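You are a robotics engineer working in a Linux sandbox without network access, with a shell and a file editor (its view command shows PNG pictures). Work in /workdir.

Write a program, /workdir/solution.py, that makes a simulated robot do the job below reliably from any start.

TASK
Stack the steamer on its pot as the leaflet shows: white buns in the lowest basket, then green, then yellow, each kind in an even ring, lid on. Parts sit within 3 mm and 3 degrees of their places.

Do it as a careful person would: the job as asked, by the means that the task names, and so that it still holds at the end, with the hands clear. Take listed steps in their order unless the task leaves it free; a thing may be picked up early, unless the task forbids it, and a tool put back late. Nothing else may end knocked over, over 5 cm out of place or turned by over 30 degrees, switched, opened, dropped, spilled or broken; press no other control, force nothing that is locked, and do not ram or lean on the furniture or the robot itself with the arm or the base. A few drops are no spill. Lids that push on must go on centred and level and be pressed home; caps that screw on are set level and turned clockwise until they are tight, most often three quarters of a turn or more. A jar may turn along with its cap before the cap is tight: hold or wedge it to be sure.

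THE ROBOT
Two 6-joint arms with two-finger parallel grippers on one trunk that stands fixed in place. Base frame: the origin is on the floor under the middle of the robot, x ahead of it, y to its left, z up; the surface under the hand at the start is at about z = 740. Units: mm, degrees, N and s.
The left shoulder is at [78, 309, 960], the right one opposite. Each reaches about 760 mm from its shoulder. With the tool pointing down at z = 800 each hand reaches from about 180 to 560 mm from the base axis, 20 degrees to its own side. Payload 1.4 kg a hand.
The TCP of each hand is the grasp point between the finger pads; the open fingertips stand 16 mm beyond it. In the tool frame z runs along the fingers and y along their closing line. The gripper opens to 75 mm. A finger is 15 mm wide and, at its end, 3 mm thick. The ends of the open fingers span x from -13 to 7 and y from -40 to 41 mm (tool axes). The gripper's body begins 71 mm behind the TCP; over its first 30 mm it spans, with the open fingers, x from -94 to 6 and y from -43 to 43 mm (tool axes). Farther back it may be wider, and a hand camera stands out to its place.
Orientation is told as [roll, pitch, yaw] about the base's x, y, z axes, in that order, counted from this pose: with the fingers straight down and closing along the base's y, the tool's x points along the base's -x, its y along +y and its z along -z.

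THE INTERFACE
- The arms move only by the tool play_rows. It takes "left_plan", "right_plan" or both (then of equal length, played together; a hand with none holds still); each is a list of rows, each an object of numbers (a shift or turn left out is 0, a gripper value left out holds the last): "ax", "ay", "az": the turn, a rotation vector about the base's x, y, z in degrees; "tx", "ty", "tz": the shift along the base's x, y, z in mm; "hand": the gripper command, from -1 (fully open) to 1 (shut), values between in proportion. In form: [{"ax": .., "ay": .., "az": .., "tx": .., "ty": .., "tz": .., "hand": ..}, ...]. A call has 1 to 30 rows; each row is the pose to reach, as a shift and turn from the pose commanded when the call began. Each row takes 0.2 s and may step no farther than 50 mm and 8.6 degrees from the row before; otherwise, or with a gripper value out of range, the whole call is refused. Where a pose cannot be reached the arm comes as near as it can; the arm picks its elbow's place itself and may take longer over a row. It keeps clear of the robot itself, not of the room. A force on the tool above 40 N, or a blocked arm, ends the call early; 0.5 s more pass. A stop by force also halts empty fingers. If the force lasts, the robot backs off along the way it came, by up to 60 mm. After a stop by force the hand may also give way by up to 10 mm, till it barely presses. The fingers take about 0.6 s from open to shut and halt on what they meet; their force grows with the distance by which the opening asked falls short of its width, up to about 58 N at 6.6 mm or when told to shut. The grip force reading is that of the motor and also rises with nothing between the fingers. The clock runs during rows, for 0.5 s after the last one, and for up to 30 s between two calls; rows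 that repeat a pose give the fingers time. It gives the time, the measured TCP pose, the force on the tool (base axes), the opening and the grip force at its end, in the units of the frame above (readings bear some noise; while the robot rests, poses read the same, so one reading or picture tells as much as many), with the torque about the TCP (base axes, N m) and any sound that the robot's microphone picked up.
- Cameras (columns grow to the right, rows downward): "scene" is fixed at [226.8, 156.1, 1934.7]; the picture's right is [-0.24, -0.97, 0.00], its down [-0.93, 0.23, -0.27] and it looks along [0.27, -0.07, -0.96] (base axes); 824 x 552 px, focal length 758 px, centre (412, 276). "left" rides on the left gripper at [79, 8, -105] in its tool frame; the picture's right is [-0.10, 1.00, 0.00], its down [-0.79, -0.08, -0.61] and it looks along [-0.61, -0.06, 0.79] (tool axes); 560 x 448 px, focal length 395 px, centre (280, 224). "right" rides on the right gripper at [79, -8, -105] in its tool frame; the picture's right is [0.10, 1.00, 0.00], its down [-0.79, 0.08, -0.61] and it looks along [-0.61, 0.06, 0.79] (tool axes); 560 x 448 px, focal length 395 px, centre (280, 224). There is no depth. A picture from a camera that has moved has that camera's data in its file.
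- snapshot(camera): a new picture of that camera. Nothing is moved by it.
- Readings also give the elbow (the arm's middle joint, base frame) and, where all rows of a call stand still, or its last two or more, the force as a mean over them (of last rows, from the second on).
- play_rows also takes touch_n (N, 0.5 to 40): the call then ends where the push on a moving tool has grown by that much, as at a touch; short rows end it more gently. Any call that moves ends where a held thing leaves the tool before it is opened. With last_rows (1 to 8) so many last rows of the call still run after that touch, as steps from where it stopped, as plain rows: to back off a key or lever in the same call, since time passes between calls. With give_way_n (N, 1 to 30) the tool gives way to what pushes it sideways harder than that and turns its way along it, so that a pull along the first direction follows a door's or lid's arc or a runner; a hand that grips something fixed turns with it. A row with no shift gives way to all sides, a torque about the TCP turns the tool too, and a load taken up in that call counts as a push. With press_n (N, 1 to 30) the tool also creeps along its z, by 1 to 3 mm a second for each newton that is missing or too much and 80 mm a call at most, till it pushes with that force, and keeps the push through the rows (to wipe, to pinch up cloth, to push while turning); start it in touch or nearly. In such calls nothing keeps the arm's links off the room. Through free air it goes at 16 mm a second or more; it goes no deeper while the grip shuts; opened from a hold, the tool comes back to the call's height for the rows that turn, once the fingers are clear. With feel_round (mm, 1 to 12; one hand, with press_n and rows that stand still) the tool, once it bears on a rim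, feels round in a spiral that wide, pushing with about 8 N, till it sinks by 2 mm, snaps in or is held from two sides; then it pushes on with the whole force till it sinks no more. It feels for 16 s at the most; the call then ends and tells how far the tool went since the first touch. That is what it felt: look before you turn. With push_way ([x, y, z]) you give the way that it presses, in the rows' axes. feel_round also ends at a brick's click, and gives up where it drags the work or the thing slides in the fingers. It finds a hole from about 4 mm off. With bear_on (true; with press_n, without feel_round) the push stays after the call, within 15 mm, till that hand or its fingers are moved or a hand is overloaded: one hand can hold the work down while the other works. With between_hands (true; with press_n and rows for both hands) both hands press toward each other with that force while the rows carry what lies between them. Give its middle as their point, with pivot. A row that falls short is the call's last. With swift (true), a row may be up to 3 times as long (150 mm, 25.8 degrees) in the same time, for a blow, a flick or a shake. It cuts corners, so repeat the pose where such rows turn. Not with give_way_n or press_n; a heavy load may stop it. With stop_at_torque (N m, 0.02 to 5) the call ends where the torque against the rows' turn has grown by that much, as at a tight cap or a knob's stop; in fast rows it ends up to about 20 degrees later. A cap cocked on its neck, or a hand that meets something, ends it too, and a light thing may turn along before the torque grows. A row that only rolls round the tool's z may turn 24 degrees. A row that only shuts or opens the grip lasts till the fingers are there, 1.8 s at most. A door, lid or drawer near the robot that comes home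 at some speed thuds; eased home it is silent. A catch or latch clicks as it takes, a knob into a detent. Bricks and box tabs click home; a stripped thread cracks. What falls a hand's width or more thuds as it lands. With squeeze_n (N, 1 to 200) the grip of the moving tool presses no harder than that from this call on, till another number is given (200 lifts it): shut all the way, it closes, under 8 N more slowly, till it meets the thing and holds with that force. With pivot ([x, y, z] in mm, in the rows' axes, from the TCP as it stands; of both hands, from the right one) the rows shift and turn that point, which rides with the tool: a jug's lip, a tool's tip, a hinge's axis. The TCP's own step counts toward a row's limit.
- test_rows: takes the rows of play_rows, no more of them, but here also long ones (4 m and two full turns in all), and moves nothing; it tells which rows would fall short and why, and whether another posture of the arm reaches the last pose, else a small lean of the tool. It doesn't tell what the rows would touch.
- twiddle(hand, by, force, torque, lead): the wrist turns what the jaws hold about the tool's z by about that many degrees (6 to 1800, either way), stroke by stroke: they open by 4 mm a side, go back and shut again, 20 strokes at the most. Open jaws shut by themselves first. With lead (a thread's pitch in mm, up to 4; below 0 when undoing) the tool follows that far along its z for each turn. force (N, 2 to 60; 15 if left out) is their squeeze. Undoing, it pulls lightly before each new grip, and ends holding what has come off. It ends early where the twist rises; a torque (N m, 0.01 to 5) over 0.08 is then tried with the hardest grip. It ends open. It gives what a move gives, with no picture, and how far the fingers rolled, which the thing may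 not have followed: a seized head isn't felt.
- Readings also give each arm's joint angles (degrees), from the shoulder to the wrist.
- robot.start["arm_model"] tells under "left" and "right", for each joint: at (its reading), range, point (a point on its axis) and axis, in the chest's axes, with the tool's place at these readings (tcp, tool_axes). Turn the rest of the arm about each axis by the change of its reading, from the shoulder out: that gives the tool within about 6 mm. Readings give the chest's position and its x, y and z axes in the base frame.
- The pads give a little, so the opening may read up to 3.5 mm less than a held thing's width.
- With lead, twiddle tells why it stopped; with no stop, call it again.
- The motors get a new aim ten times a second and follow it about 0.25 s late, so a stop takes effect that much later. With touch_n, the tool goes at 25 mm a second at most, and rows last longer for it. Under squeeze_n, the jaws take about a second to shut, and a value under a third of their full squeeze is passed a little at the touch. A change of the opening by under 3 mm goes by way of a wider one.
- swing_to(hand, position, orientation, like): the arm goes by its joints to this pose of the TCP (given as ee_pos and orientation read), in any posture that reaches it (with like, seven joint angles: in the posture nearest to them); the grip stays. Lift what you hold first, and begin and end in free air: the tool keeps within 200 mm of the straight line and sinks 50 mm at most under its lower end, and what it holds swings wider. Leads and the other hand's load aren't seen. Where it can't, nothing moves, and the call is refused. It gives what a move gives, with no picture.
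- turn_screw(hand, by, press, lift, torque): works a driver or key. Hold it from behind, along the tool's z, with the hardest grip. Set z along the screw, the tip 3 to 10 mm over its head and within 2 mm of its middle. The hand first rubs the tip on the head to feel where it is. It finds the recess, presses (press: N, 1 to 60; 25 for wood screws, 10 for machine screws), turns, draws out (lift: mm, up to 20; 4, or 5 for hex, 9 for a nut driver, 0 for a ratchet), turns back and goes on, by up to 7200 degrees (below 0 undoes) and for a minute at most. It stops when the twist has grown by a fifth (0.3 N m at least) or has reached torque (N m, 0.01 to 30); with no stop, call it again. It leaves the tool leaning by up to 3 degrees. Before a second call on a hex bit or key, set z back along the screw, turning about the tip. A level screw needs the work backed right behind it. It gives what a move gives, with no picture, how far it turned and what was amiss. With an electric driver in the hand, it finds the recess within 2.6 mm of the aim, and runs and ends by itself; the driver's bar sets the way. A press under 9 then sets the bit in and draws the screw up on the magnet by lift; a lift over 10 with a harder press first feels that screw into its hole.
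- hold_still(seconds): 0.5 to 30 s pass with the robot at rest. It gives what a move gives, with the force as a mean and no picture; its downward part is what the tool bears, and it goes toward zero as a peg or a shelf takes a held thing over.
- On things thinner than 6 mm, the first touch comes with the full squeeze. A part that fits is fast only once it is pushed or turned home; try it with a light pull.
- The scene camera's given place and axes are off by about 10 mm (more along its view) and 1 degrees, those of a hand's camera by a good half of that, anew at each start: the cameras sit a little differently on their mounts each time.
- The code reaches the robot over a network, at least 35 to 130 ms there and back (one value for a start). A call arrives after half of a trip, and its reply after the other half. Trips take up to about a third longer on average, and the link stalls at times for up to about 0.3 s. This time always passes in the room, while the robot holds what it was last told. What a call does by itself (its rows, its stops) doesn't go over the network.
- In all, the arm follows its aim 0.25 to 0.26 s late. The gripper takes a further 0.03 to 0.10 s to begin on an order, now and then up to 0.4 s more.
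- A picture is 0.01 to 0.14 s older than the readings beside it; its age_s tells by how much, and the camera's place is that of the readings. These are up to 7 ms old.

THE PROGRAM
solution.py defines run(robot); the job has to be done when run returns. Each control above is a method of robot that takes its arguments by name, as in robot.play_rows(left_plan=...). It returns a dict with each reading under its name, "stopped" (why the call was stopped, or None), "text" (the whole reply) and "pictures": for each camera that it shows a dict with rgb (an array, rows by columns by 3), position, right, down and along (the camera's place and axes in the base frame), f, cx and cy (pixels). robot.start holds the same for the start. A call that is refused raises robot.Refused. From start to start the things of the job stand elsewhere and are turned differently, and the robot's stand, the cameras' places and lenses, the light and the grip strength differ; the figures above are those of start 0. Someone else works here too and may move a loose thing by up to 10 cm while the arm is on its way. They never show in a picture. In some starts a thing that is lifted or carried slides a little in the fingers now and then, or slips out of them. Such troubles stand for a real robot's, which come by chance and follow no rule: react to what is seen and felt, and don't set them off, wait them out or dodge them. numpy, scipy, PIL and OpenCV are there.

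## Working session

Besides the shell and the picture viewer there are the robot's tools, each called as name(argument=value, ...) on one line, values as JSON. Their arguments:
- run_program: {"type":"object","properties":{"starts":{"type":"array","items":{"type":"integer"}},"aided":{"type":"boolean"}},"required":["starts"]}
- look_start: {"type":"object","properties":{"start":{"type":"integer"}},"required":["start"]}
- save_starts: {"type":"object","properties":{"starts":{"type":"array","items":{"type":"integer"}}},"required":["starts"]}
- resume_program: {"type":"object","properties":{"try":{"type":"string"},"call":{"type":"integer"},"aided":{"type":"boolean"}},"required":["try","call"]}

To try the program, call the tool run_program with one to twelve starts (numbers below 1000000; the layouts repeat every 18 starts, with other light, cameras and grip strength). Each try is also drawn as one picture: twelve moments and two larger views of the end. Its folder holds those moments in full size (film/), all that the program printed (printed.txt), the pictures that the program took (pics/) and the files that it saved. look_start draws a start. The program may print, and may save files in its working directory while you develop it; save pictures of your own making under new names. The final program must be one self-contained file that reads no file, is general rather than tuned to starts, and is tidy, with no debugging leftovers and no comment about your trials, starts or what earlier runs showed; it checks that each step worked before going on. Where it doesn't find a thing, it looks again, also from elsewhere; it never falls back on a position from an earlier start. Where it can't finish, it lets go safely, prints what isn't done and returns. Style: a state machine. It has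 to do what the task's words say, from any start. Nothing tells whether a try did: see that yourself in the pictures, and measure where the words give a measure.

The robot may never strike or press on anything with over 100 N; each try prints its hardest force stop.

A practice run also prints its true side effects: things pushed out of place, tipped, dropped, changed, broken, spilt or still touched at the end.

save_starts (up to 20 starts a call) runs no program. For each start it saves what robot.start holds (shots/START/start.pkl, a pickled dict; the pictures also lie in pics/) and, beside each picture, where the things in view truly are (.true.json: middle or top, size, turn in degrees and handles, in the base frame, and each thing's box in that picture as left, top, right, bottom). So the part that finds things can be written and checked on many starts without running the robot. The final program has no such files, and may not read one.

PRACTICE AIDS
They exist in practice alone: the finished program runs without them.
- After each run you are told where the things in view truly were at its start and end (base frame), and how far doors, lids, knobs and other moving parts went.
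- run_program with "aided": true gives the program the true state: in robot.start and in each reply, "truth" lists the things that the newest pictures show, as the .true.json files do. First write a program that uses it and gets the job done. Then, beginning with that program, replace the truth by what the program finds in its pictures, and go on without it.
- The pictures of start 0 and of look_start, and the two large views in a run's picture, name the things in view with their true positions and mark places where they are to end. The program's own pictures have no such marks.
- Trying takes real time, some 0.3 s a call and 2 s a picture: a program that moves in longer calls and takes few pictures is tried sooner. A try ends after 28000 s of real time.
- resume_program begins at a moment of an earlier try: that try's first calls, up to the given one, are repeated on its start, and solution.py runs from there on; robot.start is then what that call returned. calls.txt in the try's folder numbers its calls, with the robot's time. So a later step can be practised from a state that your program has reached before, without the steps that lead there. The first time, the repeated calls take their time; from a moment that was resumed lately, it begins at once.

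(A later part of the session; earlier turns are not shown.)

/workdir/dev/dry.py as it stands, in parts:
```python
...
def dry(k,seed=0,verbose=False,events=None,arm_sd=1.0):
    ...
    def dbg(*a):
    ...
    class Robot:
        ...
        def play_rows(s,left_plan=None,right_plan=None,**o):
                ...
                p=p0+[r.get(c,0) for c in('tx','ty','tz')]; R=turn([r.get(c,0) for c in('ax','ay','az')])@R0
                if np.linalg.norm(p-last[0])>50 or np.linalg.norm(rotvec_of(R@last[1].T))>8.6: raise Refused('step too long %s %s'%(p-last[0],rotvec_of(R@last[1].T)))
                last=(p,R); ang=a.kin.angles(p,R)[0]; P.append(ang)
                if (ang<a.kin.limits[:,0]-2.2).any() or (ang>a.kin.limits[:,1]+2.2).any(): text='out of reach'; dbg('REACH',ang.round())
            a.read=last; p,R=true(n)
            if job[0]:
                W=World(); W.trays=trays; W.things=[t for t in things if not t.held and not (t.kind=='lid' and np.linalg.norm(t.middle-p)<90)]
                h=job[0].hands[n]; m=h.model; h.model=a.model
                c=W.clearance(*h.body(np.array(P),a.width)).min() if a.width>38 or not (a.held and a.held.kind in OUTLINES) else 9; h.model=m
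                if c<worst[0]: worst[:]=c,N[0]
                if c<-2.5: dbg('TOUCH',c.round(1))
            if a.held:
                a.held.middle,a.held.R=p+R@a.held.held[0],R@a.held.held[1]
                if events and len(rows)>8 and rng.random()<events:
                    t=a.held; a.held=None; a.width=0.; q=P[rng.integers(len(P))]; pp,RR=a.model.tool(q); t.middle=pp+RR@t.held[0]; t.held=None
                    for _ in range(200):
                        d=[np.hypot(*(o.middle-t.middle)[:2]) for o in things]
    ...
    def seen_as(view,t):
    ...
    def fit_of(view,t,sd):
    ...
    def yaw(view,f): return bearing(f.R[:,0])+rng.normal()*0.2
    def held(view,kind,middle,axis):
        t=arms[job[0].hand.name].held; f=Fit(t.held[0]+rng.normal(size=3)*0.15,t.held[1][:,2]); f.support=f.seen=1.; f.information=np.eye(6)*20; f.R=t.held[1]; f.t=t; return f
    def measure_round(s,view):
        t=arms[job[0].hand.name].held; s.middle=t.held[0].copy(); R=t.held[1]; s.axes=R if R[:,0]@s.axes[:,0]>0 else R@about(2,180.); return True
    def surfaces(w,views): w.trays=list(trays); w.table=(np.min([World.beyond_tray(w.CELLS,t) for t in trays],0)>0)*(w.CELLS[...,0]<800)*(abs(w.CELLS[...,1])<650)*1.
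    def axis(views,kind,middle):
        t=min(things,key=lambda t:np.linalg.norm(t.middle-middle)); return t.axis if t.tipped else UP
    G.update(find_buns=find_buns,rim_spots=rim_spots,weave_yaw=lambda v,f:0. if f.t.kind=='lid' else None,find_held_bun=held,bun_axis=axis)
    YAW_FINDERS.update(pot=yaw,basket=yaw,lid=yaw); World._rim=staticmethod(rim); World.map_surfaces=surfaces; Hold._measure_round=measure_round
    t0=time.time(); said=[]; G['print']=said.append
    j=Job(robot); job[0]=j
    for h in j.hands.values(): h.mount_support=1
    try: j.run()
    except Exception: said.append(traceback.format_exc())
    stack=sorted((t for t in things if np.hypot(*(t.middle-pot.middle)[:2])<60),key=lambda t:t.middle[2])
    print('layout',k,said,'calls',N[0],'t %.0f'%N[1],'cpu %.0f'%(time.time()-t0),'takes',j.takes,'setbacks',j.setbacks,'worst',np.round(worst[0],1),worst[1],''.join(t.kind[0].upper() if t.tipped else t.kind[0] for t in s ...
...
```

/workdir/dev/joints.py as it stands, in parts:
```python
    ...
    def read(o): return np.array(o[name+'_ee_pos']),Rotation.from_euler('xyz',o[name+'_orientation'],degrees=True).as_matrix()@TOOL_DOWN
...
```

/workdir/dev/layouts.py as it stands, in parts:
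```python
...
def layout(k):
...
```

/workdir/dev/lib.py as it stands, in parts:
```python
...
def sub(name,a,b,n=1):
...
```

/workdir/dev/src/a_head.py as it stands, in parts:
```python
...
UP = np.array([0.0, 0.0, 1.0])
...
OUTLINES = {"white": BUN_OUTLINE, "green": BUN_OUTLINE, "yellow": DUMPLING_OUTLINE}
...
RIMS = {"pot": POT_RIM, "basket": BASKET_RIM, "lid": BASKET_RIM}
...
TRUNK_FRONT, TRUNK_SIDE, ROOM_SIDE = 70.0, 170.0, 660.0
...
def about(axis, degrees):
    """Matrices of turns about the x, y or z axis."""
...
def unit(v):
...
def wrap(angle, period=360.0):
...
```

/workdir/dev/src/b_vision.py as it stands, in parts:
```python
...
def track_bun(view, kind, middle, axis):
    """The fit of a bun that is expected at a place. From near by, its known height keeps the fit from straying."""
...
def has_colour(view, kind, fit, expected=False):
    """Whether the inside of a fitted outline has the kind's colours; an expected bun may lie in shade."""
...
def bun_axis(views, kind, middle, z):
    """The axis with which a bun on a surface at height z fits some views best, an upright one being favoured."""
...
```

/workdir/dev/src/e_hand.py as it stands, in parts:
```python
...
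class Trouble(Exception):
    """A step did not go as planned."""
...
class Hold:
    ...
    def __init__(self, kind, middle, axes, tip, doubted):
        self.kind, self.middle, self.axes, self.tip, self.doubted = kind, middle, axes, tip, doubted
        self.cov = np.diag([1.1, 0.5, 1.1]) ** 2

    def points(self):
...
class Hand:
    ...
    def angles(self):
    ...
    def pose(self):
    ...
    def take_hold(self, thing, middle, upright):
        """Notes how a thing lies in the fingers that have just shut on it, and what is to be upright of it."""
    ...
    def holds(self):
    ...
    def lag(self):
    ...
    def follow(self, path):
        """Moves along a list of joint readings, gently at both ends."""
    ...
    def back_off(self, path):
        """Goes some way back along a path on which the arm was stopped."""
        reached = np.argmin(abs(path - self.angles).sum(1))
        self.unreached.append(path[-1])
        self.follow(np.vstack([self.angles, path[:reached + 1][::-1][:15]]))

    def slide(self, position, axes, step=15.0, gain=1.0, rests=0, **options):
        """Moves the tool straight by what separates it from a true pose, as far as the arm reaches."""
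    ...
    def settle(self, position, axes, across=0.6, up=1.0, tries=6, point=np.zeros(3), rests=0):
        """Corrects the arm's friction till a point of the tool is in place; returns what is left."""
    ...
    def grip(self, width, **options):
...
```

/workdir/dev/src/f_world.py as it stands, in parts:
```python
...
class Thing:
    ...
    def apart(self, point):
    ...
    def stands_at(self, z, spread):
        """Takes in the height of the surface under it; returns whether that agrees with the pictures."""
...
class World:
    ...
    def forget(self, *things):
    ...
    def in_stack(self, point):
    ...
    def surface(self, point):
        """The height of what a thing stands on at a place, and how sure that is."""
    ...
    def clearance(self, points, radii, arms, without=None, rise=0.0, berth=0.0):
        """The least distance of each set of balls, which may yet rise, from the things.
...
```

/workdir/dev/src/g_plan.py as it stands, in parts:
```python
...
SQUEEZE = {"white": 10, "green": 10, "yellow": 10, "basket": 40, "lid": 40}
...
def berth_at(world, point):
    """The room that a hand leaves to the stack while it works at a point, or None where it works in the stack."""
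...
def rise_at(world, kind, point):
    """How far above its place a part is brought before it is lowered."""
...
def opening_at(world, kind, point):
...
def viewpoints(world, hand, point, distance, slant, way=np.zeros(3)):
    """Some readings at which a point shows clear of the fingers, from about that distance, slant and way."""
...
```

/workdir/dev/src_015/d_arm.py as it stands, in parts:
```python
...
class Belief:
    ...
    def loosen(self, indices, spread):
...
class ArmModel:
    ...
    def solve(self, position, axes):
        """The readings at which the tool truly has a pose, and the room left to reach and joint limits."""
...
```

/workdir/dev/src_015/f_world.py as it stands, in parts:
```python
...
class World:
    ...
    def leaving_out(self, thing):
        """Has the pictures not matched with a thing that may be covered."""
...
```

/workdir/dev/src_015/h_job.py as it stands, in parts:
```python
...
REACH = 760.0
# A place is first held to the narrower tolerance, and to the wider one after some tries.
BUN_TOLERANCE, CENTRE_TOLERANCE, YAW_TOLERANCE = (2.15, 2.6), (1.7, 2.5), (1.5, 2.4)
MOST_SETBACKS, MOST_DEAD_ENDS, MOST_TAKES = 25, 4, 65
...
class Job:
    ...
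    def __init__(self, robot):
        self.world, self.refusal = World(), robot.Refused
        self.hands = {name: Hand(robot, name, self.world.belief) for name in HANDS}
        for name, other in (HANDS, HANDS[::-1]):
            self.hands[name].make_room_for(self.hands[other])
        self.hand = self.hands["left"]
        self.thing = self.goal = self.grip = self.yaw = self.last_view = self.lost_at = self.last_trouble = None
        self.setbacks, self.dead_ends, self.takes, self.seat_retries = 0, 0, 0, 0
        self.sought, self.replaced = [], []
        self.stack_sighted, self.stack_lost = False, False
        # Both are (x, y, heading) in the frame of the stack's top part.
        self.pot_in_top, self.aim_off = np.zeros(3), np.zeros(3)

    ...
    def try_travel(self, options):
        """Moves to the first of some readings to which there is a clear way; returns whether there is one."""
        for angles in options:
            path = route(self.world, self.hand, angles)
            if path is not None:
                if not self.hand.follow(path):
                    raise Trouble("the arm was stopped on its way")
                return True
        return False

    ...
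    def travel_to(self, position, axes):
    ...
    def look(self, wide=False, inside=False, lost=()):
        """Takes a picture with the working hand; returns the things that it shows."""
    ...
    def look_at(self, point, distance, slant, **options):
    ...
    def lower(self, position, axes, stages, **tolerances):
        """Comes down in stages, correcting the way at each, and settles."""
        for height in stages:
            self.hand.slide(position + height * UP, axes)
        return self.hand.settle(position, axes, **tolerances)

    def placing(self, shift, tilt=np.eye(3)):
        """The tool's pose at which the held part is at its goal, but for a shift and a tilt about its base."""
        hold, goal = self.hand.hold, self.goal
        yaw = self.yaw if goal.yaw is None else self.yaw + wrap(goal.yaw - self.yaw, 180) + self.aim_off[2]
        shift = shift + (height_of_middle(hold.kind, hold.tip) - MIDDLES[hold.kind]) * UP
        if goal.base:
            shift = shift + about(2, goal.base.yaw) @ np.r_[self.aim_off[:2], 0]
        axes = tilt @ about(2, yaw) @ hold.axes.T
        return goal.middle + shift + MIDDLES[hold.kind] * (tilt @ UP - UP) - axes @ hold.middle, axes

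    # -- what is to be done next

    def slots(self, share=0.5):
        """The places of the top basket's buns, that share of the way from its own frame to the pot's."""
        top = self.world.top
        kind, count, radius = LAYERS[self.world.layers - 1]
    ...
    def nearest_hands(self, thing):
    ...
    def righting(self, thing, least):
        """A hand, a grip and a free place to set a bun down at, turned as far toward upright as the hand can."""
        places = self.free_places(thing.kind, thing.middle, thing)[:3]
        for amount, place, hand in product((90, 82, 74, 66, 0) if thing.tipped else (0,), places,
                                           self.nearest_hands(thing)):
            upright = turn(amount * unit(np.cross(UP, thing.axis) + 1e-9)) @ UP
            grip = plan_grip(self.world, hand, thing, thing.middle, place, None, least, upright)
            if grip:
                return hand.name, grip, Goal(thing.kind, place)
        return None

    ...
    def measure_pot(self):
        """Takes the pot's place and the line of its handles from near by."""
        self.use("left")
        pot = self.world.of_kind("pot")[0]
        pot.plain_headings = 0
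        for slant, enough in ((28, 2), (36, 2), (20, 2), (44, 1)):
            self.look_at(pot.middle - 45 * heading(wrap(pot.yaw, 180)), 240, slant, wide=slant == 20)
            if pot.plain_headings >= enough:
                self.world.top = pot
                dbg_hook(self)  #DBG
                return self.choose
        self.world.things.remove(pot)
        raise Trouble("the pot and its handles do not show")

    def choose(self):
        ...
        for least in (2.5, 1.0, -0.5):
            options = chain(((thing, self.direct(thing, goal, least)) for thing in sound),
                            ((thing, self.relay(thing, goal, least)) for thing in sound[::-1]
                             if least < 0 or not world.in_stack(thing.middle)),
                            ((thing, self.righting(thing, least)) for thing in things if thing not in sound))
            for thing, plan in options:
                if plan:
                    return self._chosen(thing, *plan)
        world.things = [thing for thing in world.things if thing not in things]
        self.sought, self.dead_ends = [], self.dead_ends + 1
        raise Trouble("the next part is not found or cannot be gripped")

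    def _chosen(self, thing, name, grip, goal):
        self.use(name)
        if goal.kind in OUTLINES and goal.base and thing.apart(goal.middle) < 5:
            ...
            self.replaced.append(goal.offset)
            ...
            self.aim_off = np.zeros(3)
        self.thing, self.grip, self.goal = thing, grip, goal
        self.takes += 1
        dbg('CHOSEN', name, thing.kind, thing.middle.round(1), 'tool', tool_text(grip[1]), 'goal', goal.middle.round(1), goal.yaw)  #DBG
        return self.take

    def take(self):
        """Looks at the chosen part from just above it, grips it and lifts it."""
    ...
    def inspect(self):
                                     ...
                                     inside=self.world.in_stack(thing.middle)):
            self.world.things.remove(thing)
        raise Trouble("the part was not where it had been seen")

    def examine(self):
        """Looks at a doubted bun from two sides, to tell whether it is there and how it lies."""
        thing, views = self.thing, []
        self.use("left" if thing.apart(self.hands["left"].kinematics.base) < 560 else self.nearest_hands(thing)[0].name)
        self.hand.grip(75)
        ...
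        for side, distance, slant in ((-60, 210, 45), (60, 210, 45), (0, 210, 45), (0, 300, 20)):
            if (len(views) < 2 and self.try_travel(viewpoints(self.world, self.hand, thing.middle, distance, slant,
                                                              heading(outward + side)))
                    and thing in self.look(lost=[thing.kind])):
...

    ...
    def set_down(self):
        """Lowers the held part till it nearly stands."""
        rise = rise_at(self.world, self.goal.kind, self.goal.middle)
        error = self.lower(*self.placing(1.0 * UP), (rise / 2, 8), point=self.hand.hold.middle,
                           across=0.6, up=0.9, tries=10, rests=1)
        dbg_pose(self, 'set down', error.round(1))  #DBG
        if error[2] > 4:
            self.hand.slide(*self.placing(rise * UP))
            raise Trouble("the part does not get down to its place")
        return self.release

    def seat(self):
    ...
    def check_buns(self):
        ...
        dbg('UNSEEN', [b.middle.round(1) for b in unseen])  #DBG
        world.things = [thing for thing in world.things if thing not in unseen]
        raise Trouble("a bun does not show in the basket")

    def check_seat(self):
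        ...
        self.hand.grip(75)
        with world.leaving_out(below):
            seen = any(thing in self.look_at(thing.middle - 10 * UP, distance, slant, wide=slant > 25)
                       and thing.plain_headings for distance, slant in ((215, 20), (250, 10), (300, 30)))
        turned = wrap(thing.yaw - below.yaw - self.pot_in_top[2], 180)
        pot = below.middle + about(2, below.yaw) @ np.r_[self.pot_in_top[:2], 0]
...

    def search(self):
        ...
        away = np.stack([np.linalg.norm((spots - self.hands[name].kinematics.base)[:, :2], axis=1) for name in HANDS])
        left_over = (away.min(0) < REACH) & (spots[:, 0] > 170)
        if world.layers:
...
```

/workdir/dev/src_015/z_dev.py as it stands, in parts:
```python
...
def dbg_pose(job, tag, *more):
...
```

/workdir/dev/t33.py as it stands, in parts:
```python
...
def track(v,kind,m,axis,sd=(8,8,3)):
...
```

```bash
cd /workdir/dev; cat > /tmp/ed.py <<'EOF'
from lib import *
J='h_job.py'
sub(J,'(2.15, 2.6), (1.7, 2.5), (1.5, 2.4)','(2.15, 2.6), (1.9, 2.5), (1.5, 2.4)')
sub(J,'''        self.stack_sighted, self.stack_lost = False, False
''','''        self.inspected, self.stack_sighted, self.stack_lost = False, False, False
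''')
sub(J,'''                if not self.hand.follow(path):
                    raise''','''                if not self.hand.follow(path):
                    self.hand.back_off(path)
                    raise''')
sub(J,'''        """Comes down in stages, correcting the way at each, and settles."""
        for height in stages:
            self.hand.slide(position + height * UP, axes)
        return self.hand.settle(position, axes, **tolerances)
''','''        """Comes down in stages, correcting the way at each, and settles; returns how far off the tool is."""
        for height in stages:
            if not self.hand.slide(position + height * UP, axes) or self.hand.lag() > 16:
                return self.hand.pose[0] - position
        return self.hand.settle(position, axes, **tolerances)

    def between_fingers(self, bun):
        """Where a bun stands that the open fingers have come down round."""
        view = self.view()
        fit = track_bun(view, bun.kind, bun.middle, bun.axis)
        shift = (fit.origin - bun.middle) * [1, 1, 0]
        dbg('  between', (fit.origin - bun.middle).round(1), round(fit.support, 2), round(fit.seen, 2), has_colour(view, bun.kind, fit, True))  #DBG
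        if fit.support < 0.6 or fit.seen < 0.35 or not has_colour(view, bun.kind, fit, True):
            return bun.middle
        return bun.middle + shift * 8 / max(np.linalg.norm(shift), 8)
''')
sub(J,'''        axes = tilt @ about(2, yaw) @ hold.axes.T
        return goal''','''        axes = tilt @ about(2, yaw) @ hold.axes.T
        if hold.kind in OUTLINES:
            # A bun creeps a little toward the fingertips as it is let go.
            shift = shift + 0.5 * unit(axes[:, 0] * [1, 1, 0])
        return goal''')
sub(J,'''        for amount, place, hand in product((90, 82, 74, 66, 0) if thing.tipped else (0,), places,
                                           self.nearest_hands(thing)):
''','''        amounts = [*np.arange(min(np.degrees(np.arccos(thing.axis[2])), 96), 29, -8), 0]
        for amount, place, hand in product(amounts, places, self.nearest_hands(thing)):
''')
sub(J,'''        self.world.things.remove(pot)
''','''        self.world.forget(pot)
''')
sub(J,'''        world.things = [thing for thing in world.things if thing not in things]
''','''        world.forget(*things)
''')
sub(J,'''        self.thing, self.grip, self.goal = thing, grip, goal
        self.takes += 1
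''','''        self.thing, self.grip, self.goal = thing, grip, goal
        self.takes, self.inspected = self.takes + 1, False
        thing.failed_grips.append(grip[1])
''')
s=open('src/h_job.py').read()
a=s.index('        return self.take\n\n    def take(self)'); b=s.index('    def examine(self)')
s=s[:a]+'''        return self.approach

    def approach(self):
        """Brings the open hand over the chosen part and looks whether the grip still suits."""
        hand, world, thing, (offset, axes, _) = self.hand, self.world, self.thing, self.grip
        kind, planned, planned_yaw = thing.kind, thing.middle, thing.yaw
        rise = rise_at(world, kind, planned) + (0 if kind in OUTLINES else 20)
        hand.grip(opening_at(world, kind, planned))
        self.travel_to(planned + offset + rise * UP, axes)
        if thing not in self.look(inside=world.in_stack(planned)) and not self.inspected:
            return self.inspect
        body = hand.body(hand.model.solve(thing.middle + offset, axes)[0], hand.width)
        if (world.clearance(*body, thing, berth=berth_at(world, planned)) < -1.5 or thing.apart(planned) > 6
                or (kind in RIMS and abs(wrap(thing.yaw - planned_yaw, 180)) > 3)):
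            thing.failed_grips.clear()
            return self.choose
        return self.take

    def inspect(self):
        """Looks from farther off for a part that did not show from just above it."""
        world, thing, expected = self.world, self.thing, self.thing.middle
        self.hand.grip(75)
        if thing not in self.look_at(expected, 280, 25, wide=thing.kind in RIMS, inside=world.in_stack(expected)):
            world.forget(thing)
            raise Trouble("the part was not where it had been seen")
        if thing.apart(expected) > 6:
            thing.failed_grips.clear()
            return self.choose
        self.inspected = True
        return self.approach

    def take(self):
        """Lowers the fingers round the part, grips it and lifts it."""
        hand, world, thing, (offset, axes, upright) = self.hand, self.world, self.thing, self.grip
        kind, middle = thing.kind, thing.middle
        error = self.lower(middle + offset, axes, ((hand.pose[0] - middle - offset)[2] / 2, 8),
                           across=1.0, up=1.5, tries=8)
        dbg_pose(self, 'before grip', error.round(1))  #DBG
        if abs(error).max() > 3.2:
            raise Trouble("the hand does not get to the part")
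        if kind in OUTLINES and (self.inspected or axes[2, 2] > -0.7):
            middle = self.between_fingers(thing)
            if thing.apart(middle) > 1.5:
                hand.settle(middle + offset, axes, across=1.0, up=1.5, tries=4)
        hand.grip(0, squeeze_n=SQUEEZE[kind])
        hand.take_hold(thing, middle, upright)
        dbg_pose(self, 'gripped')  #DBG
        world.forget(thing)
        position, axes = hand.pose
        hand.slide(position + rise_at(world, kind, middle) * UP, axes)
        self.stack_sighted = False
        if not hand.holds():
            raise Trouble("the part is not in the hand")
        if kind in RIMS:
            self.view()
        return self.sight_stack if kind in RIMS and self.goal.base else self.carry

'''+s[b:]
open('src/h_job.py','w').write(s)
sub(J,'''        thing, views = self.thing, []
''','''        world, thing, views = self.world, self.thing, []
''')
sub(J,'''viewpoints(self.world, self.hand, thing.middle, distance, slant,
''','''viewpoints(world, self.hand, thing.middle, distance, slant,
''')
sub(J,'''            self.world.things.remove(thing)
            raise Trouble("a bun was not where it had been seen")
        thing.axis, thing.doubted = bun_axis(views, thing.kind, thing.middle), False
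        thing.stands_at(*self.world.surface(thing.middle))
''','''            world.forget(thing)
            raise Trouble("a bun was not where it had been seen")
        z, spread = world.surface(thing.middle)
        thing.axis, thing.doubted = bun_axis(views, thing.kind, thing.middle, z), False
        world.belief.loosen(thing.indices[:3], 4.0)
        thing.stands_at(z, spread)
''')
sub(J,'''        rise = rise_at(self.world, self.goal.kind, self.goal.middle)
        error = self.lower(*self.placing(1.0 * UP), (rise / 2, 8), point=self.hand.hold.middle,
                           across=0.6, up=0.9, tries=10, rests=1)
        dbg_pose(self, 'set down', error.round(1))  #DBG
        if error[2] > 4:
            self.hand.slide(*self.placing(rise * UP))
            raise Trouble("the part does not get down to its place")
        return self.release
''','''        hold, goal = self.hand.hold, self.goal
        rise = rise_at(self.world, goal.kind, goal.middle)
        error = self.lower(*self.placing(1.0 * UP), (rise / 2, 8), point=hold.middle,
                           across=0.6, up=0.9, tries=10, rests=1)
        dbg_pose(self, 'set down', error.round(1))  #DBG
        if error[2] < (12 if hold.held_up else 4):
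            return self.release
        if not goal.base:
            hold.held_up = True
            self.world.blocked.append(goal.middle)
        self.hand.slide(*self.placing(rise * UP))
        raise Trouble("the part does not get down to its place")
''')
sub(J,'''        world.things = [thing for thing in world.things if thing not in unseen]
''','''        world.forget(*unseen)
''')
sub(J,'''        with world.leaving_out(below):
            seen = any(thing in self.look_at(thing.middle - 10 * UP, distance, slant, wide=slant > 25)
                       and thing.plain_headings for distance, slant in ((215, 20), (250, 10), (300, 30)))
''','''        seen = any(thing in self.look_at(thing.middle - 10 * UP, distance, slant, wide=slant > 25)
                   and thing.plain_headings for distance, slant in ((215, 20), (250, 10), (300, 30)))
''')
sub(J,'''(away.min(0) < REACH) & (spots[:, 0] > 170)''','''(away.min(0) < REACH) & (spots[:, 0] > 170) & (abs(spots[:, 1]) < ROOM_SIDE)''')
sub('e_hand.py','''        self.cov = np.diag([1.1, 0.5, 1.1]) ** 2
''','''        self.cov, self.held_up = np.diag([1.1, 0.5, 1.1]) ** 2, False
''')
sub('e_hand.py','''        self.follow(np.vstack([self.angles, path[:reached + 1][::-1][:15]]))''','''        self.follow(np.vstack([self.kinematics.angles(*self.commanded)[0], path[:reached + 1][::-1][:15]]))''')
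d=open('dry.py').read()
d=d.replace("def axis(views,kind,middle):","def axis(views,kind,middle,z):")
d=d.replace("c=W.clearance(*h.body(np.array(P),a.width)).min()","c=W.clearance(*h.body(np.array(P),a.width),berth=None).min()")
d=d.replace("    G.update(find_buns=find_buns,","""    def track(view,kind,middle,axis):
        t=min((t for t in things if t.kind==kind),key=lambda t:np.linalg.norm(seen_as(view,t)[0]-middle)); f=fit_of(view,t,0.25)
        if np.linalg.norm(f.origin-middle)>15: f.support=0.1
        return f
    G.update(track_bun=track,has_colour=lambda *a:True,find_buns=find_buns,""")
open('dry.py','w').write(d)
EOF
python3 /tmp/ed.py 2>&1 | tail -5 || true; cp /tmp/ed.py ./ed_tmp.py; grep -n "things.remove\|leaving_out" src/*.py; python3 - <<'EOF'
import os; print(os.getcwd())
EOF
```

```text
Traceback (most recent call last):
  File "/tmp/ed.py", line 1, in <module>
    from lib import *
ModuleNotFoundError: No module named 'lib'
src/h_job.py:241:        self.world.things.remove(pot)
src/h_job.py:311:        world.things.remove(thing)
src/h_job.py:327:            self.world.things.remove(thing)
src/h_job.py:342:            self.world.things.remove(thing)
src/h_job.py:466:        with world.leaving_out(below):
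/workdir/dev
```

```bash
cd /workdir/dev; python3 ed_tmp.py 2>&1 | tail -5; rm ed_tmp.py; grep -n "things.remove\|leaving_out" src/*.py; (timeout 560 python3 dry.py 0,2,4,6,8,10 0 > /tmp/d0.txt 2>&1 &) ; timeout 560 python3 dry.py 1,3,5,7,9,16 0 2>&1 | cut -c1-220 | head -40; cut -c1-220 /tmp/d0.txt | head -40
```

```text
layout 1 ['The steamer is stacked and filled.'] calls 406 t 652 cpu 46 takes 18 setbacks 0 worst -0.1 224 pwwwwwbgggggbyyyybl
     STATE examine 1 174
layout 3 ['The steamer is stacked and filled.'] calls 506 t 841 cpu 62 takes 23 setbacks 0 worst 1.9 235 pwwwwwbgggggbyyyybl
     STATE examine 2 53 357
     route score 2 365:-10.6 373:-8.9
layout 5 ['The steamer is stacked and filled.'] calls 618 t 1069 cpu 79 takes 29 setbacks 0 worst 3.0 324 pwwwwwbgggggbyyyybl
     STATE examine 4 53 427 433 438
layout 7 ['Not done: the yellow buns, the lid. Last trouble: the next part is not found or cannot be gripped.'] calls 540 t 932 cpu 120 takes 22 setbacks 5 worst -0.5 236 pwwwwwbgggggbyyyb
     TROUBLE the next part is not found or cannot be gripped 5 464 484 502 520 538
     STATE search 4 465 485 503 521
     STATE examine 4 480 498 516 534
layout 9 ['The steamer is stacked and filled.'] calls 520 t 871 cpu 77 takes 25 setbacks 2 worst 0.1 235 pwwwwwbgggggbyyyybl
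     STATE examine 4 53 58 202 369
     route score inf 2 416 418
     TROUBLE no clear way for the arm 2 416 418
layout 16 ['The steamer is stacked and filled.'] calls 620 t 1071 cpu 123 takes 29 setbacks 0 worst -0.4 302 pwwwwwbgggggbyyyybl
     STATE examine 3 53 269 454
layout 0 ['The steamer is stacked and filled.'] calls 515 t 870 cpu 70 takes 24 setbacks 0 worst 3.5 97 pwwwwwbgggggbyyyybl
     STATE examine 1 387
layout 2 ['The steamer is stacked and filled.'] calls 514 t 845 cpu 90 takes 18 setbacks 0 worst 2.9 227 pwwwwwbgggggbyyyybl
     STATE search 1 23
layout 4 ['The steamer is stacked and filled.'] calls 556 t 947 cpu 72 takes 26 setbacks 0 worst 3.3 252 pwwwwwbgggggbyyyybl
     STATE examine 2 194 392
layout 6 ['The steamer is stacked and filled.'] calls 421 t 684 cpu 50 takes 19 setbacks 0 worst 2.2 229 pwwwwwbgggggbyyyybl
```

```bash
cd /workdir/dev; cut -c1-220 /tmp/d0.txt | tail -n +7; cat > t60.py <<'EOF'
import sys; sys.argv=['x']
import dry as D, numpy as np
j,things,LOG=D.dry(7,0)
for s in LOG:
    if int(s[1:].split()[0]) in range(440,484) and 'slide' not in s: print(s[:200])
for t in things: print(t.kind,t.middle.round())
print(j.world.trays)
EOF
timeout 500 python3 t60.py | tail -70
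```

```text
layout 6 ['The steamer is stacked and filled.'] calls 421 t 684 cpu 50 takes 19 setbacks 0 worst 2.2 229 pwwwwwbgggggbyyyybl
layout 8 ['The steamer is stacked and filled.'] calls 526 t 855 cpu 230 takes 21 setbacks 1 worst -3.2 360 pwwwwwbgggggbyyyybl
layout 7 ['Not done: the yellow buns, the lid. Last trouble: the next part is not found or cannot be gripped.'] calls 540 t 932 cpu 114 takes 22 setbacks 5 worst -0.5 236 pwwwwwbgggggbyyyb
     TROUBLE the next part is not found or cannot be gripped 5 464 484 502 520 538
     STATE search 4 465 485 503 521
     STATE examine 4 480 498 516 534
[440 740] STATE release
[443 743] STATE choose
[444 750] CHOSEN left yellow [292.2 -64.5 753. ] tool (-108 51 0) goal [553.6 144.8 925.9] None
[444 750] STATE approach
[447 758]  look left [293. -61. 802.] y
[447 758] STATE take
[451 762]   between [ 0.3 -0.4 -0.3] 1.0 1.0 True
[453 764] STATE carry
[453 764]   set-down yaw 153.0 clear 7.0 tool (-72 51 0)
[455 770]   hold yellow [4.  0.  8.9] fit [ 4.2 -0.1  9.1] 1.0 1.0
[455 770]  look left [552. 149. 987.] b
[455 770] STATE set_down
[458 773] STATE release
[461 777] STATE check_buns
[464 785]  look left [ 529.  183. 1019.] byyy
[464 785] CHECK yellow [[0.4, 0.6, 0.1], [-0.1, 0.2, -0.0], [-0.3, -0.4, 0.0]]
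[464 785] STATE choose
[464 785] TROUBLE the next part is not found or cannot be gripped 
[464 785] STATE recover
[465 786] STATE choose
[465 786] STATE search
[468 789]  look left [ 521.  176. 1034.] byyy
[471 794]  look left [ 494.  200. 1006.] b
[474 798]  look left [413. 155. 957.] 
[477 804]  look left [438. 236. 953.] 
[480 811]  look left [486.  74. 956.] y
[480 811] STATE choose
[480 811] STATE examine
pot [553. 183. 815.]
basket [553. 183. 862.]
white [521. 205. 832.]
white [591. 184. 832.]
white [563. 219. 832.]
white [523. 159. 832.]
white [566. 147. 832.]
basket [553. 183. 909.]
green [521. 205. 879.]
green [523. 160. 879.]
green [563. 219. 879.]
green [591. 184. 879.]
green [566. 148. 879.]
basket [553. 183. 956.]
yellow [551. 217. 926.]
yellow [518. 182. 926.]
lid [623. 551. 768.]
yellow [709.  52. 753.]
yellow [554. 149. 926.]
[(array([526., -75., 746.]), array([[1., 0., 0.],
       [0., 1., 0.],
       [0., 0., 1.]])), (array([521., 449., 746.]), array([[1., 0., 0.],
       [0., 1., 0.],
       [0., 0., 1.]]))]
```

```bash
cd /workdir/dev; timeout 300 python3 dry.py 9 0 v | awk '{n=substr($1,2)+0} n>=400 && n<=425' | grep -v slide | cut -c1-200 | head -50
```

```text
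[404 673] STATE carry
[404 673]   set-down yaw 96.0 clear 3.6 tool (48 45 0)
[406 681]   hold yellow [4.2 0.  9.1] fit [ 4.3 -0.2  9.1] 1.0 1.0
[406 681]  look left [463. 172. 988.] bl
[406 681] STATE set_down
[409 684] STATE release
[412 687] STATE check_buns
[415 693]  look left [ 438.  156. 1048.] lbyy
[415 693] CHECK yellow [[0.1, -0.8, 0.1], [-0.2, 0.2, 0.1]]
[415 693] STATE choose
[415 693] CHOSEN left yellow [584.7  55.9 753.1] tool (-144 -35 0) goal [356. -16. 757.] None
[415 693] STATE approach
[416 694]   route score -inf
[416 694] TROUBLE no clear way for the arm 
[416 694] STATE recover
[417 695] STATE choose
[417 695] CHOSEN left yellow [584.7  55.9 753.1] tool (-144 -35 0) goal [356. -16. 757.] None
[417 695] STATE approach
[418 696]   route score -inf
[418 696] TROUBLE no clear way for the arm 
[418 696] STATE recover
[419 697] STATE choose
[420 701] CHOSEN right yellow [584.7  55.9 753.1] tool (42 48 0) goal [356. -16. 757.] None
[420 701] STATE approach
[423 709]  look right [582.  53. 802.] y
[423 709] STATE take
```

```bash
cd /workdir/dev; cat layouts.py; python3 - <<'EOF'
import sys; sys.path.insert(0,'.')
from layouts import layout
import numpy as np
for k in range(18):
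    L=layout(k); pot=[c for n,c,y,z in L if n=='pot'][0]
    far=[(n[0],int(c[0]),int(c[1]),int(min(np.hypot(c[0]-60,c[1]-300),np.hypot(c[0]-60,c[1]+300)))) for n,c,y,z in L if n in('white','green','yellow') and min(np.hypot(c[0]-60,c[1]-300),np.hypot(c[0]-60,c[1]+300))>600]
    print(k,np.round(pot[:2]),sum(n in('white','green','yellow') for n,c,y,z in L),far)
EOF
cut -c1-220 /tmp/d0.txt | tail -n +8
```

```text
import sys; sys.path.insert(0,'/workdir/dev')
from lib import *
NM={'pork bun':'white','spinach bun':'green','open dumpling':'yellow','steamer pot':'pot','bamboo basket':'basket','bamboo lid':'lid','parts tray':'tray'}
def layout(k):
    T=[]
    def add(t):
        if t['name'] in NM and not any(NM[t['name']]==u[0] and np.linalg.norm(np.array(t['centre'])-u[1])<8 for u in T): T.append((NM[t['name']],np.array(t['centre']),t['yaw'],t['foot_top_z'][0]))
    for f in glob.glob('/workdir/shots/%d/pics/*.true.json'%k):
        j=json.load(open(f))
        for t in (j if isinstance(j,list) else j.get('things',j.get('truth',[]))): add(t)
    return T
if __name__=='__main__':
    print(open(glob.glob('/workdir/shots/0/pics/*.true.json')[0]).read()[:600])
    for k in range(18):
        T=layout(k); print(k,{n:sum(t[0]==n for t in T) for n in NM.values()})
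0 [513. 140.] 12 [('y', 652, -32, 649)]
1 [384. 192.] 10 []
2 [474. 233.] 12 [('w', 711, 18, 709)]
3 [463.  90.] 12 []
4 [430.  28.] 12 [('g', 681, -190, 630)]
5 [483.  32.] 12 []
6 [513. 240.] 12 [('y', 652, -30, 650)]
7 [553. 183.] 12 [('w', 640, 36, 637), ('g', 701, -150, 658), ('y', 653, -24, 654)]
8 [398. 232.] 12 []
9 [463. 140.] 12 [('g', 650, -171, 603)]
10 [513. 190.] 12 [('w', 656, 66, 640), ('g', 660, -59, 646)]
11 [463. 190.] 12 [('w', 596, -8, 610)]
12 [513.  90.] 12 []
13 [463. 240.] 12 []
14 [487.  82.] 12 []
15 [513. 190.] 12 [('g', 663, -132, 625)]
16 [513.  90.] 12 [('w', 649, -90, 625), ('g', 751, -192, 699)]
17 [463. 240.] 12 []
layout 8 ['The steamer is stacked and filled.'] calls 526 t 855 cpu 230 takes 21 setbacks 1 worst -3.2 360 pwwwwwbgggggbyyyybl
```

```bash
cd /workdir/dev; (timeout 570 python3 dry.py 10,11,12,13,14,15,17 0 > /tmp/d0.txt 2>&1 &) ; timeout 500 python3 dry.py 8 0 v > /tmp/d8.txt; grep -n "CHOSEN\|TROUBLE\|TOUCH\|route score" /tmp/d8.txt | cut -c1-160 | head -50; cut -c1-200 /tmp/d0.txt
```

```text
17:[28 53] CHOSEN left basket [290.4 442.3 798. ] tool (-24 20 -0) goal [393.3 225.2 861.9] 0.7446397256909907
50:[58 95] CHOSEN left white [464.9 -98.  757.1] tool (60 -5 -7) goal [362.8 246.8 832. ] None
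73:[78 127] CHOSEN left white [ 306.5 -194.2  752.9] tool (-114 15 7) goal [363.1 202.1 831.8] None
96:[98 159] CHOSEN left white [ 366.5 -157.7  757.5] tool (-24 40 0) goal [405.4 261.1 831.9] None
119:[117 188] CHOSEN left white [313.5  -5.  757. ] tool (-48 -5 0) goal [405.6 188.4 832. ] None
142:[137 221] CHOSEN right white [173.  -72.6 753. ] tool (0 -30 0) goal [404.  32. 757.] None
147:[143 234] TROUBLE the part was not where it had been seen 
175:[207 347] CHOSEN right white [174.1 -73.2 753. ] tool (0 -30 0) goal [404.  32. 757.] None
201:[232 390] CHOSEN left white [403.7  32.4 757. ] tool (-36 35 -0) goal [431.7 225.  831.9] None
224:[251 419] CHOSEN left basket [288.4 608.2 797.9] tool (30 20 0) goal [393.5 224.7 908.9] 0.30248132099130576
253:[276 455] CHOSEN left green [545.2  36.9 752.9] tool (84 -5 0) goal [362.5 247.  879.2] None
276:[295 486] CHOSEN left green [337.1 -58.5 757.1] tool (-48 15 0) goal [362.6 202.2 878.9] None
299:[314 514] CHOSEN left green [323.  102.6 757.1] tool (-66 -0 0) goal [405.1 261.1 879. ] None
322:[333 543] CHOSEN left green [202.7 161.3 752.8] tool (-36 -10 -7) goal [405.3 188.5 878.9] None
345:[353 573] CHOSEN right green [198.9  91.1 753.4] tool (150 53 7) goal [356. -16. 757.] None
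351:[360 588] TOUCH -3.2
354:[362 590] TOUCH -3.2
368:[372 608] CHOSEN left green [356.  -16.5 757. ] tool (-48 35 0) goal [431.6 224.9 878.9] None
391:[391 638] CHOSEN left basket [458.1 446.1 797.9] tool (24 20 0) goal [393.3 224.7 956. ] 0.023308821910765498
424:[421 684] CHOSEN left yellow [ 313.  -130.5  757. ] tool (-90 15 0) goal [358.4 224.8 925.9] None
447:[440 714] CHOSEN left yellow [ 572.6 -104.5  753.1] tool (-12 50 0) goal [393.4 259.6 926.1] None
471:[460 747] CHOSEN left yellow [ 237.  -152.5  756.9] tool (-156 40 0) goal [393.3 189.9 925.9] None
494:[480 783] CHOSEN left yellow [225.3 217.6 753. ] tool (-66 -10 0) goal [428.3 224.6 925.9] None
517:[499 811] CHOSEN left lid [453.8 606.2 768. ] tool (88 -0 -20) goal [393.7 224.7 973. ] -0.01859363209286999
layout 10 ['The steamer is stacked and filled.'] calls 445 t 728 cpu 36 takes 20 setbacks 0 worst -0.1 203 pwwwwwbgggggbyyyybl
     STATE examine 1 53
layout 11 ['The steamer is stacked and filled.'] calls 455 t 768 cpu 60 takes 20 setbacks 0 worst 3.8 113 pwwwwwbgggggbyyyybl
```

```bash
cd /workdir/dev; sed -n 142,200p /tmp/d8.txt | grep -v slide | cut -c1-160; sed -n 345,356p /tmp/d8.txt | cut -c1-200; python3 - <<'EOF'
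import sys; sys.path.insert(0,'.')
from layouts import layout
print([(n,c.tolist()) for n,c,y,z in layout(8)])
EOF
```

```text
[137 221] CHOSEN right white [173.  -72.6 753. ] tool (0 -30 0) goal [404.  32. 757.] None
[137 221] STATE approach
[140 228]  look right [178. -73. 801.] 
[140 228] STATE inspect
[143 234]  look right [ 195. -110.  902.] yyyggg
[143 234] TROUBLE the part was not where it had been seen 
[143 234] STATE recover
[144 235] STATE choose
[144 235] STATE search
[148 244]  look left [396. 264. 955.] bbgwwww
[151 248]  look left [364. 327. 947.] bb
[154 252]  look left [341. 250. 947.] bgg
[157 256]  look left [468. 318. 946.] b
[160 261]  look left [454. 156. 953.] b
[163 265]  look left [298. 273. 949.] by
[166 269]  look left [348. 158. 947.] bgggy
[169 274]  look left [370. 441. 946.] bbl
[172 280]  look left [245. 170. 949.] bggy
[175 285]  look left [570. 280. 946.] b
[178 290]  look left [256. 107. 949.] byggg
[181 295]  look left [216. 373. 949.] 
[184 300]  look left [276.  83. 947.] bggyggg
[187 304]  look left [204.  87. 946.] gggyg
[190 310]  look left [222. 488. 946.] b
[193 315]  look left [413. 543. 946.] lbb
[196 322]  look left [462. -48. 946.] gyg
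[199 326]  look left [221. -51. 948.] gygyw
[199 326] STATE choose
[199 326] STATE examine
[203 336]  look left [236. -53. 844.] yw
[205 339]  look left [236. -53. 845.] yw
[205 339] STATE choose
[207 347] CHOSEN right white [174.1 -73.2 753. ] tool (0 -30 0) goal [404.  32. 757.] None
[207 347] STATE approach
[210 354]  look right [179. -73. 801.] 
[210 354] STATE inspect
[213 360]  look right [ 194. -111.  901.] yywgygg
[213 360] STATE approach
[216 366]  look right [179. -74. 801.] 
[216 366] STATE take
[220 370]   between [-2.3 -0.9 -1.3] 1.0 1.0 True
[223 373] STATE carry
[223 373]   set-down yaw 300.0 clear 7.6 tool (-60 -30 -0)
[225 377]   hold white [ 0.7 -0.   9.3] fit [-0.4 -0.1  9.9] 1.0 1.0
[225 377]  look right [407.  28. 808.] gg
[225 377] STATE set_down
[228 380] STATE release
[231 384] STATE choose
[353 573] CHOSEN right green [198.9  91.1 753.4] tool (150 53 7) goal [356. -16. 757.] None
[353 573] STATE approach
[357 585]  look right [204.  91. 806.] g
[357 585] STATE take
[358 586]   slide [ -0.7  -2.1 -20.1] [-0.3  0.1  0.1] err [-0. -0. -0.] lag [0. 0. 0.]
[359 587]   slide [ -0.2  -0.7 -12.2] [-0.  0. -0.] err [-0. -0. -0.] lag [0. 0. 0.]
[360 588] TOUCH -3.2
[360 588]   slide [-0.1 -0.4 -8. ] [-0.  0. -0.] err [-0. -0. -0.] lag [0. 0. 0.]
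[361 589]   between [0.1 0.6 0. ] 1.0 1.0 True
[362 590] TOUCH -3.2
[363 591]   slide [ 0.7  2.2 40.1] [ 0.1 -0.   0. ] err [-0. -0. -0.] lag [0. 0. 0.]
[363 591] STATE carry
[('pot', [398.0, 232.0, 777.0]), ('basket', [294.0, 448.0, 771.0]), ('white', [316.0, -188.0, 754.0]), ('white', [182.0, -69.0, 754.0]), ('white', [473.0, -90.0, 758.0]), ('white', [321.0, 1.0, 758.0]), ('white', [376.0, -151.0, 758.0]), ('basket', [288.0, 614.0, 771.0]), ('green', [205.0, 96.0, 754.0]), ('green', [208.0, 166.0, 754.0]), ('green', [552.0, 46.0, 754.0]), ('green', [345.0, -52.0, 758.0]), ('green', [329.0, 109.0, 758.0]), ('basket', [460.0, 454.0, 771.0]), ('yellow', [246.0, -147.0, 759.0]), ('yellow', [230.0, 223.0, 755.0])]
```

```bash
cd /workdir/dev; cat > ed_tmp.py <<'EOF'
from lib import *
J='h_job.py'
sub(J,'''        if thing not in self.look_at(expected, 280, 25, wide=thing.kind in RIMS, inside=world.in_stack(expected)):
            world.forget(thing)
            raise Trouble("the part was not where it had been seen")
''','''        options = dict(wide=thing.kind in RIMS, inside=world.in_stack(expected), lost=[thing.kind])
        if not any(thing in self.look_at(expected, *stance, **options) for stance in ((280, 25), (330, 42))):
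            world.forget(thing)
            self.lost_at = expected
            raise Trouble("the part was not where it had been seen")
''')
sub(J,'''        if thing.apart(expected) > 6:
            thing.failed''','''        if thing.apart(expected) > 6 or thing.doubted:
            thing.failed''')
EOF
python3 ed_tmp.py; rm ed_tmp.py; cat part.sh; cat ctx.py; ./part.sh 015_start39 58 70 200 | head -40;  ./part.sh 015_start39 288 298 200 | head -30; cut -c1-200 /tmp/d0.txt
```

```text
#!/bin/bash
# dev/part.sh run from to [width]
grep '^\[' runs/$1/debug.txt | awk -F'[][ ]' -v a=$2 -v b=$3 '$2>=a && $2<=b' | grep -v "STATE" | sed -E 's/ +/ /g' | cut -c1-${4:-200}
"""ctx.py pattern runs... : for each matching log line, the last CHOSEN and the looks since"""
import sys,re
pat=sys.argv[1]
for r in sys.argv[2:]:
    ch=None; looks=[]
    for l in open('/workdir/runs/%s/debug.txt'%r):
        if 'CHOSEN' in l: ch=l; looks=[]
        if ' look ' in l: looks.append(l.split()[0][1:]+':'+l.split()[-1][:12].replace(']','-'))
        if re.search(pat,l): print(r[-2:],l.split()[0][1:],re.sub(r' +',' ',ch.split('CHOSEN')[1].split('goal')[0]),' '.join(looks[:4]))
layout 10 ['The steamer is stacked and filled.'] calls 445 t 728 cpu 36 takes 20 setbacks 0 worst -0.1 203 pwwwwwbgggggbyyyybl
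     STATE examine 1 53
layout 11 ['The steamer is stacked and filled.'] calls 455 t 768 cpu 60 takes 20 setbacks 0 worst 3.8 113 pwwwwwbgggggbyyyybl
     STATE examine 2 53 305
layout 12 ['The steamer is stacked and filled.'] calls 531 t 944 cpu 104 takes 24 setbacks 0 worst 0.7 528 pwwwwwbgggggbyyyyblgrep: runs/015_start39/debug.txt: No such file or directory
grep: runs/015_start39/debug.txt: No such file or directory
```

```bash
cd /workdir; dev/part.sh 015_start39 60 70 220 | head -30; echo; dev/part.sh 015_start39 290 298 220 | head -30; cat dev/sh.py | head -30
```

```text
[60 109 36] look left [456. 131. 977.] (60 -22 -12) jump [-0.1 -0.1 0.6] [-0.1 0.1 -0.1] bw
[62 112 37] look left [ 401. 84. 1023.] (40 6 -12) jump [-0. 0.2 1.1] [-0.1 0. 0.3] bw
[62 112 37] CHECK basket False [ 0. -0.6 0.5] from pot [ 0. -0.6] -0.3 [0. 0. 1.]
[62 112 37] TROUBLE the part does not sit in the rim 
[63 114 37] slide [ 0.2 0.1 15. ] [0. 0. 0.] err [-2.1 0.7 4.4] lag [ 0.9 0.5 -1.5]
[63 114 37] CHOSEN left basket [464.9 82.6 862.7] tool (-24 20 -0) goal [464.8 83.2 862.1] -0.9223912291878729
[66 121 38] look left [488. 144. 901.] (-24 20 0) jump [-0.2 -1.6 -0.6] [ 0.1 0.2 -0.2] bwg
[66 121 38] truth ('b', [463.0, 89.0, 862.0, -90.0], [1.8, -6.0, -0.3], -1.2)
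[67 122 38] slide [ -1.6 2.8 -24. ] [-0.2 0.1 0. ] err [-1. -1.1 1.9] lag [-1. 2.3 -3. ]
[68 124 38] slide [ 0.8 0.9 -16.9] [-0.3 -0. 0. ] err [-0.4 0.9 1. ] lag [-0.5 1.4 -4. ]
[69 124 38] slide [ 0.3 -0.9 -9. ] [ 0.4 0.1 -0.2] err [-0.9 0.3 -1.8] lag [ 0.4 1.2 -2.2]
[70 125 38] slide [ 0.7 -0.2 1.3] [ 0. -0.3 0.2] err [-0. 0. -1.9] lag [ 0.2 1.3 -0.8]

[290 504 112] look left [ 446. 127. 1024.] (70 -22 -11) jump [-0.2 -0.3 0.2] [-0.1 0. -0. ] b
[292 508 113] look left [ 401. 88. 1038.] (30 13 -12) jump [-0.1 0.3 -0.1] [0. 0.1 0.1] bw
[292 508 113] CHECK basket False [ 0. -0.8 1.2] from pot [ 0. -0.8] -0.0 [0. 0. 1.]
[292 508 113] TROUBLE the part does not sit in the rim 
[293 510 113] slide [ 0.1 0.2 15. ] [-0. 0. 0.] err [-1.5 0.9 4.2] lag [ 1.9 -0.5 -1.8]
[293 510 113] CHOSEN left basket [464.5 82.1 909.6] tool (-42 20 0) goal [464.5 82.9 908.4] -1.3428814003033749
[296 516 114] look left [412. 41. 938.] (-41 18 -0) jump [-0.1 0.4 -0.3] [0.1 0.1 0.1] byggy
[296 516 114] truth ('b', [462.0, 88.0, 909.0, -91.0], [2.7, -5.9, -0.7], -0.5)
[297 518 114] slide [ 3.4 -4.3 -14.5] [-1.1 -1.4 -0.5] err [ 2.6 -3.6 8.9] lag [ 0.4 -0. -0.5]
[298 519 114] slide [ -3. 3.3 -23.6] [0.7 1.2 0. ] err [-0.7 -0. 4.6] lag [ 1. -0. -4.9]
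"""sh.py cols scale run:call ... [raw]"""
import sys; sys.path.insert(0,'/workdir/dev')
from show import *
ims=[]; pre='015'
for a in sys.argv[3:]:
    if a=='raw': continue
    if ':' not in a: pre=a; continue
    s,c=a.split(':')
    for x in c.split(','):
        im=draw('/workdir/runs/%s_start%s'%(pre,s),int(x),'raw' not in sys.argv); cv2.putText(im,s,(500,20),0,0.7,(255,0,0),2); ims.append(im)
mont(ims,'/tmp/m.png',int(sys.argv[1]),float(sys.argv[2]))
```

```bash
cd /workdir; python3 dev/sh.py 3 0.9 39:58,60,62,288,290,292 raw; cat dev/show.py | head -40
```

```text
"""python3 dev/show.py run cols scale call call ... : pictures with the believed things drawn"""
import sys; sys.path.insert(0,'/workdir/dev')
from lib import *
from mont import mont
import cv2
G=load(); globals().update({k:v for k,v in G.items() if k[0]!='_'})
def files(folder):
    calls=unpickle(folder+'/calls.pkl')
    fs=sorted((f for f in glob.glob(folder+'/pics/*.png') if not os.path.basename(f).startswith('000')),key=lambda f:int(os.path.basename(f).split('_')[0]))
    return dict(zip([i for i,c in enumerate(calls) if c[0]=='snapshot'],fs))
def getview(folder,call,mask=True):
    F=files(folder); V={v['call']:v for v in unpickle(folder+'/views.pkl')}[call]
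    v=View(pic(F[call]),V['grey']); v.position,v.axes=V['position'],V['axes']
    if mask: v.hide(*[V['pose'][0]+h@V['pose'][1].T for h in hand_hulls(V['width'])])
    return v,V
def dots(im,px,col,r=1):
    for p in px:
        if abs(p).max()<5000: cv2.circle(im,(int(p[0]*16),int(p[1]*16)),r*16,col,-1,cv2.LINE_AA,4)
def draw(folder,call,marks=True):
    v,V=getview(folder,call); im=v.rgb.astype(np.uint8).copy()
    T=list(V['things'])
    if V['hold']: T.append((V['hold']['kind'],V['pose'][0]+V['pose'][1]@V['hold']['middle'],0,V['pose'][1]@V['hold']['axes'][:,2],False))
    for k,m,y,a,st in T if marks else []:
        f=Fit(m,a)
        if (m-v.position)@v.axes[:,2]<20: continue
        if k in OUTLINES: dots(im,v.project(bun_contour(v,k,f,24)[0]),(255,0,0))
        else:
            for r in RIMS.get(k,(70,)):
                P=circle(v,f,r)[0]; dots(im,v.project(P[(P-v.position)@v.axes[:,2]>5]),(0,0,255))
    cv2.putText(im,str(call),(5,20),0,0.7,(255,0,0),2)
    return im
if __name__=='__main__':
    a=[x for x in sys.argv[4:] if x!='raw']
    mont([draw(sys.argv[1],int(c),'raw' not in sys.argv) for c in a],'/tmp/m.png',int(sys.argv[2]),float(sys.argv[3]))
```

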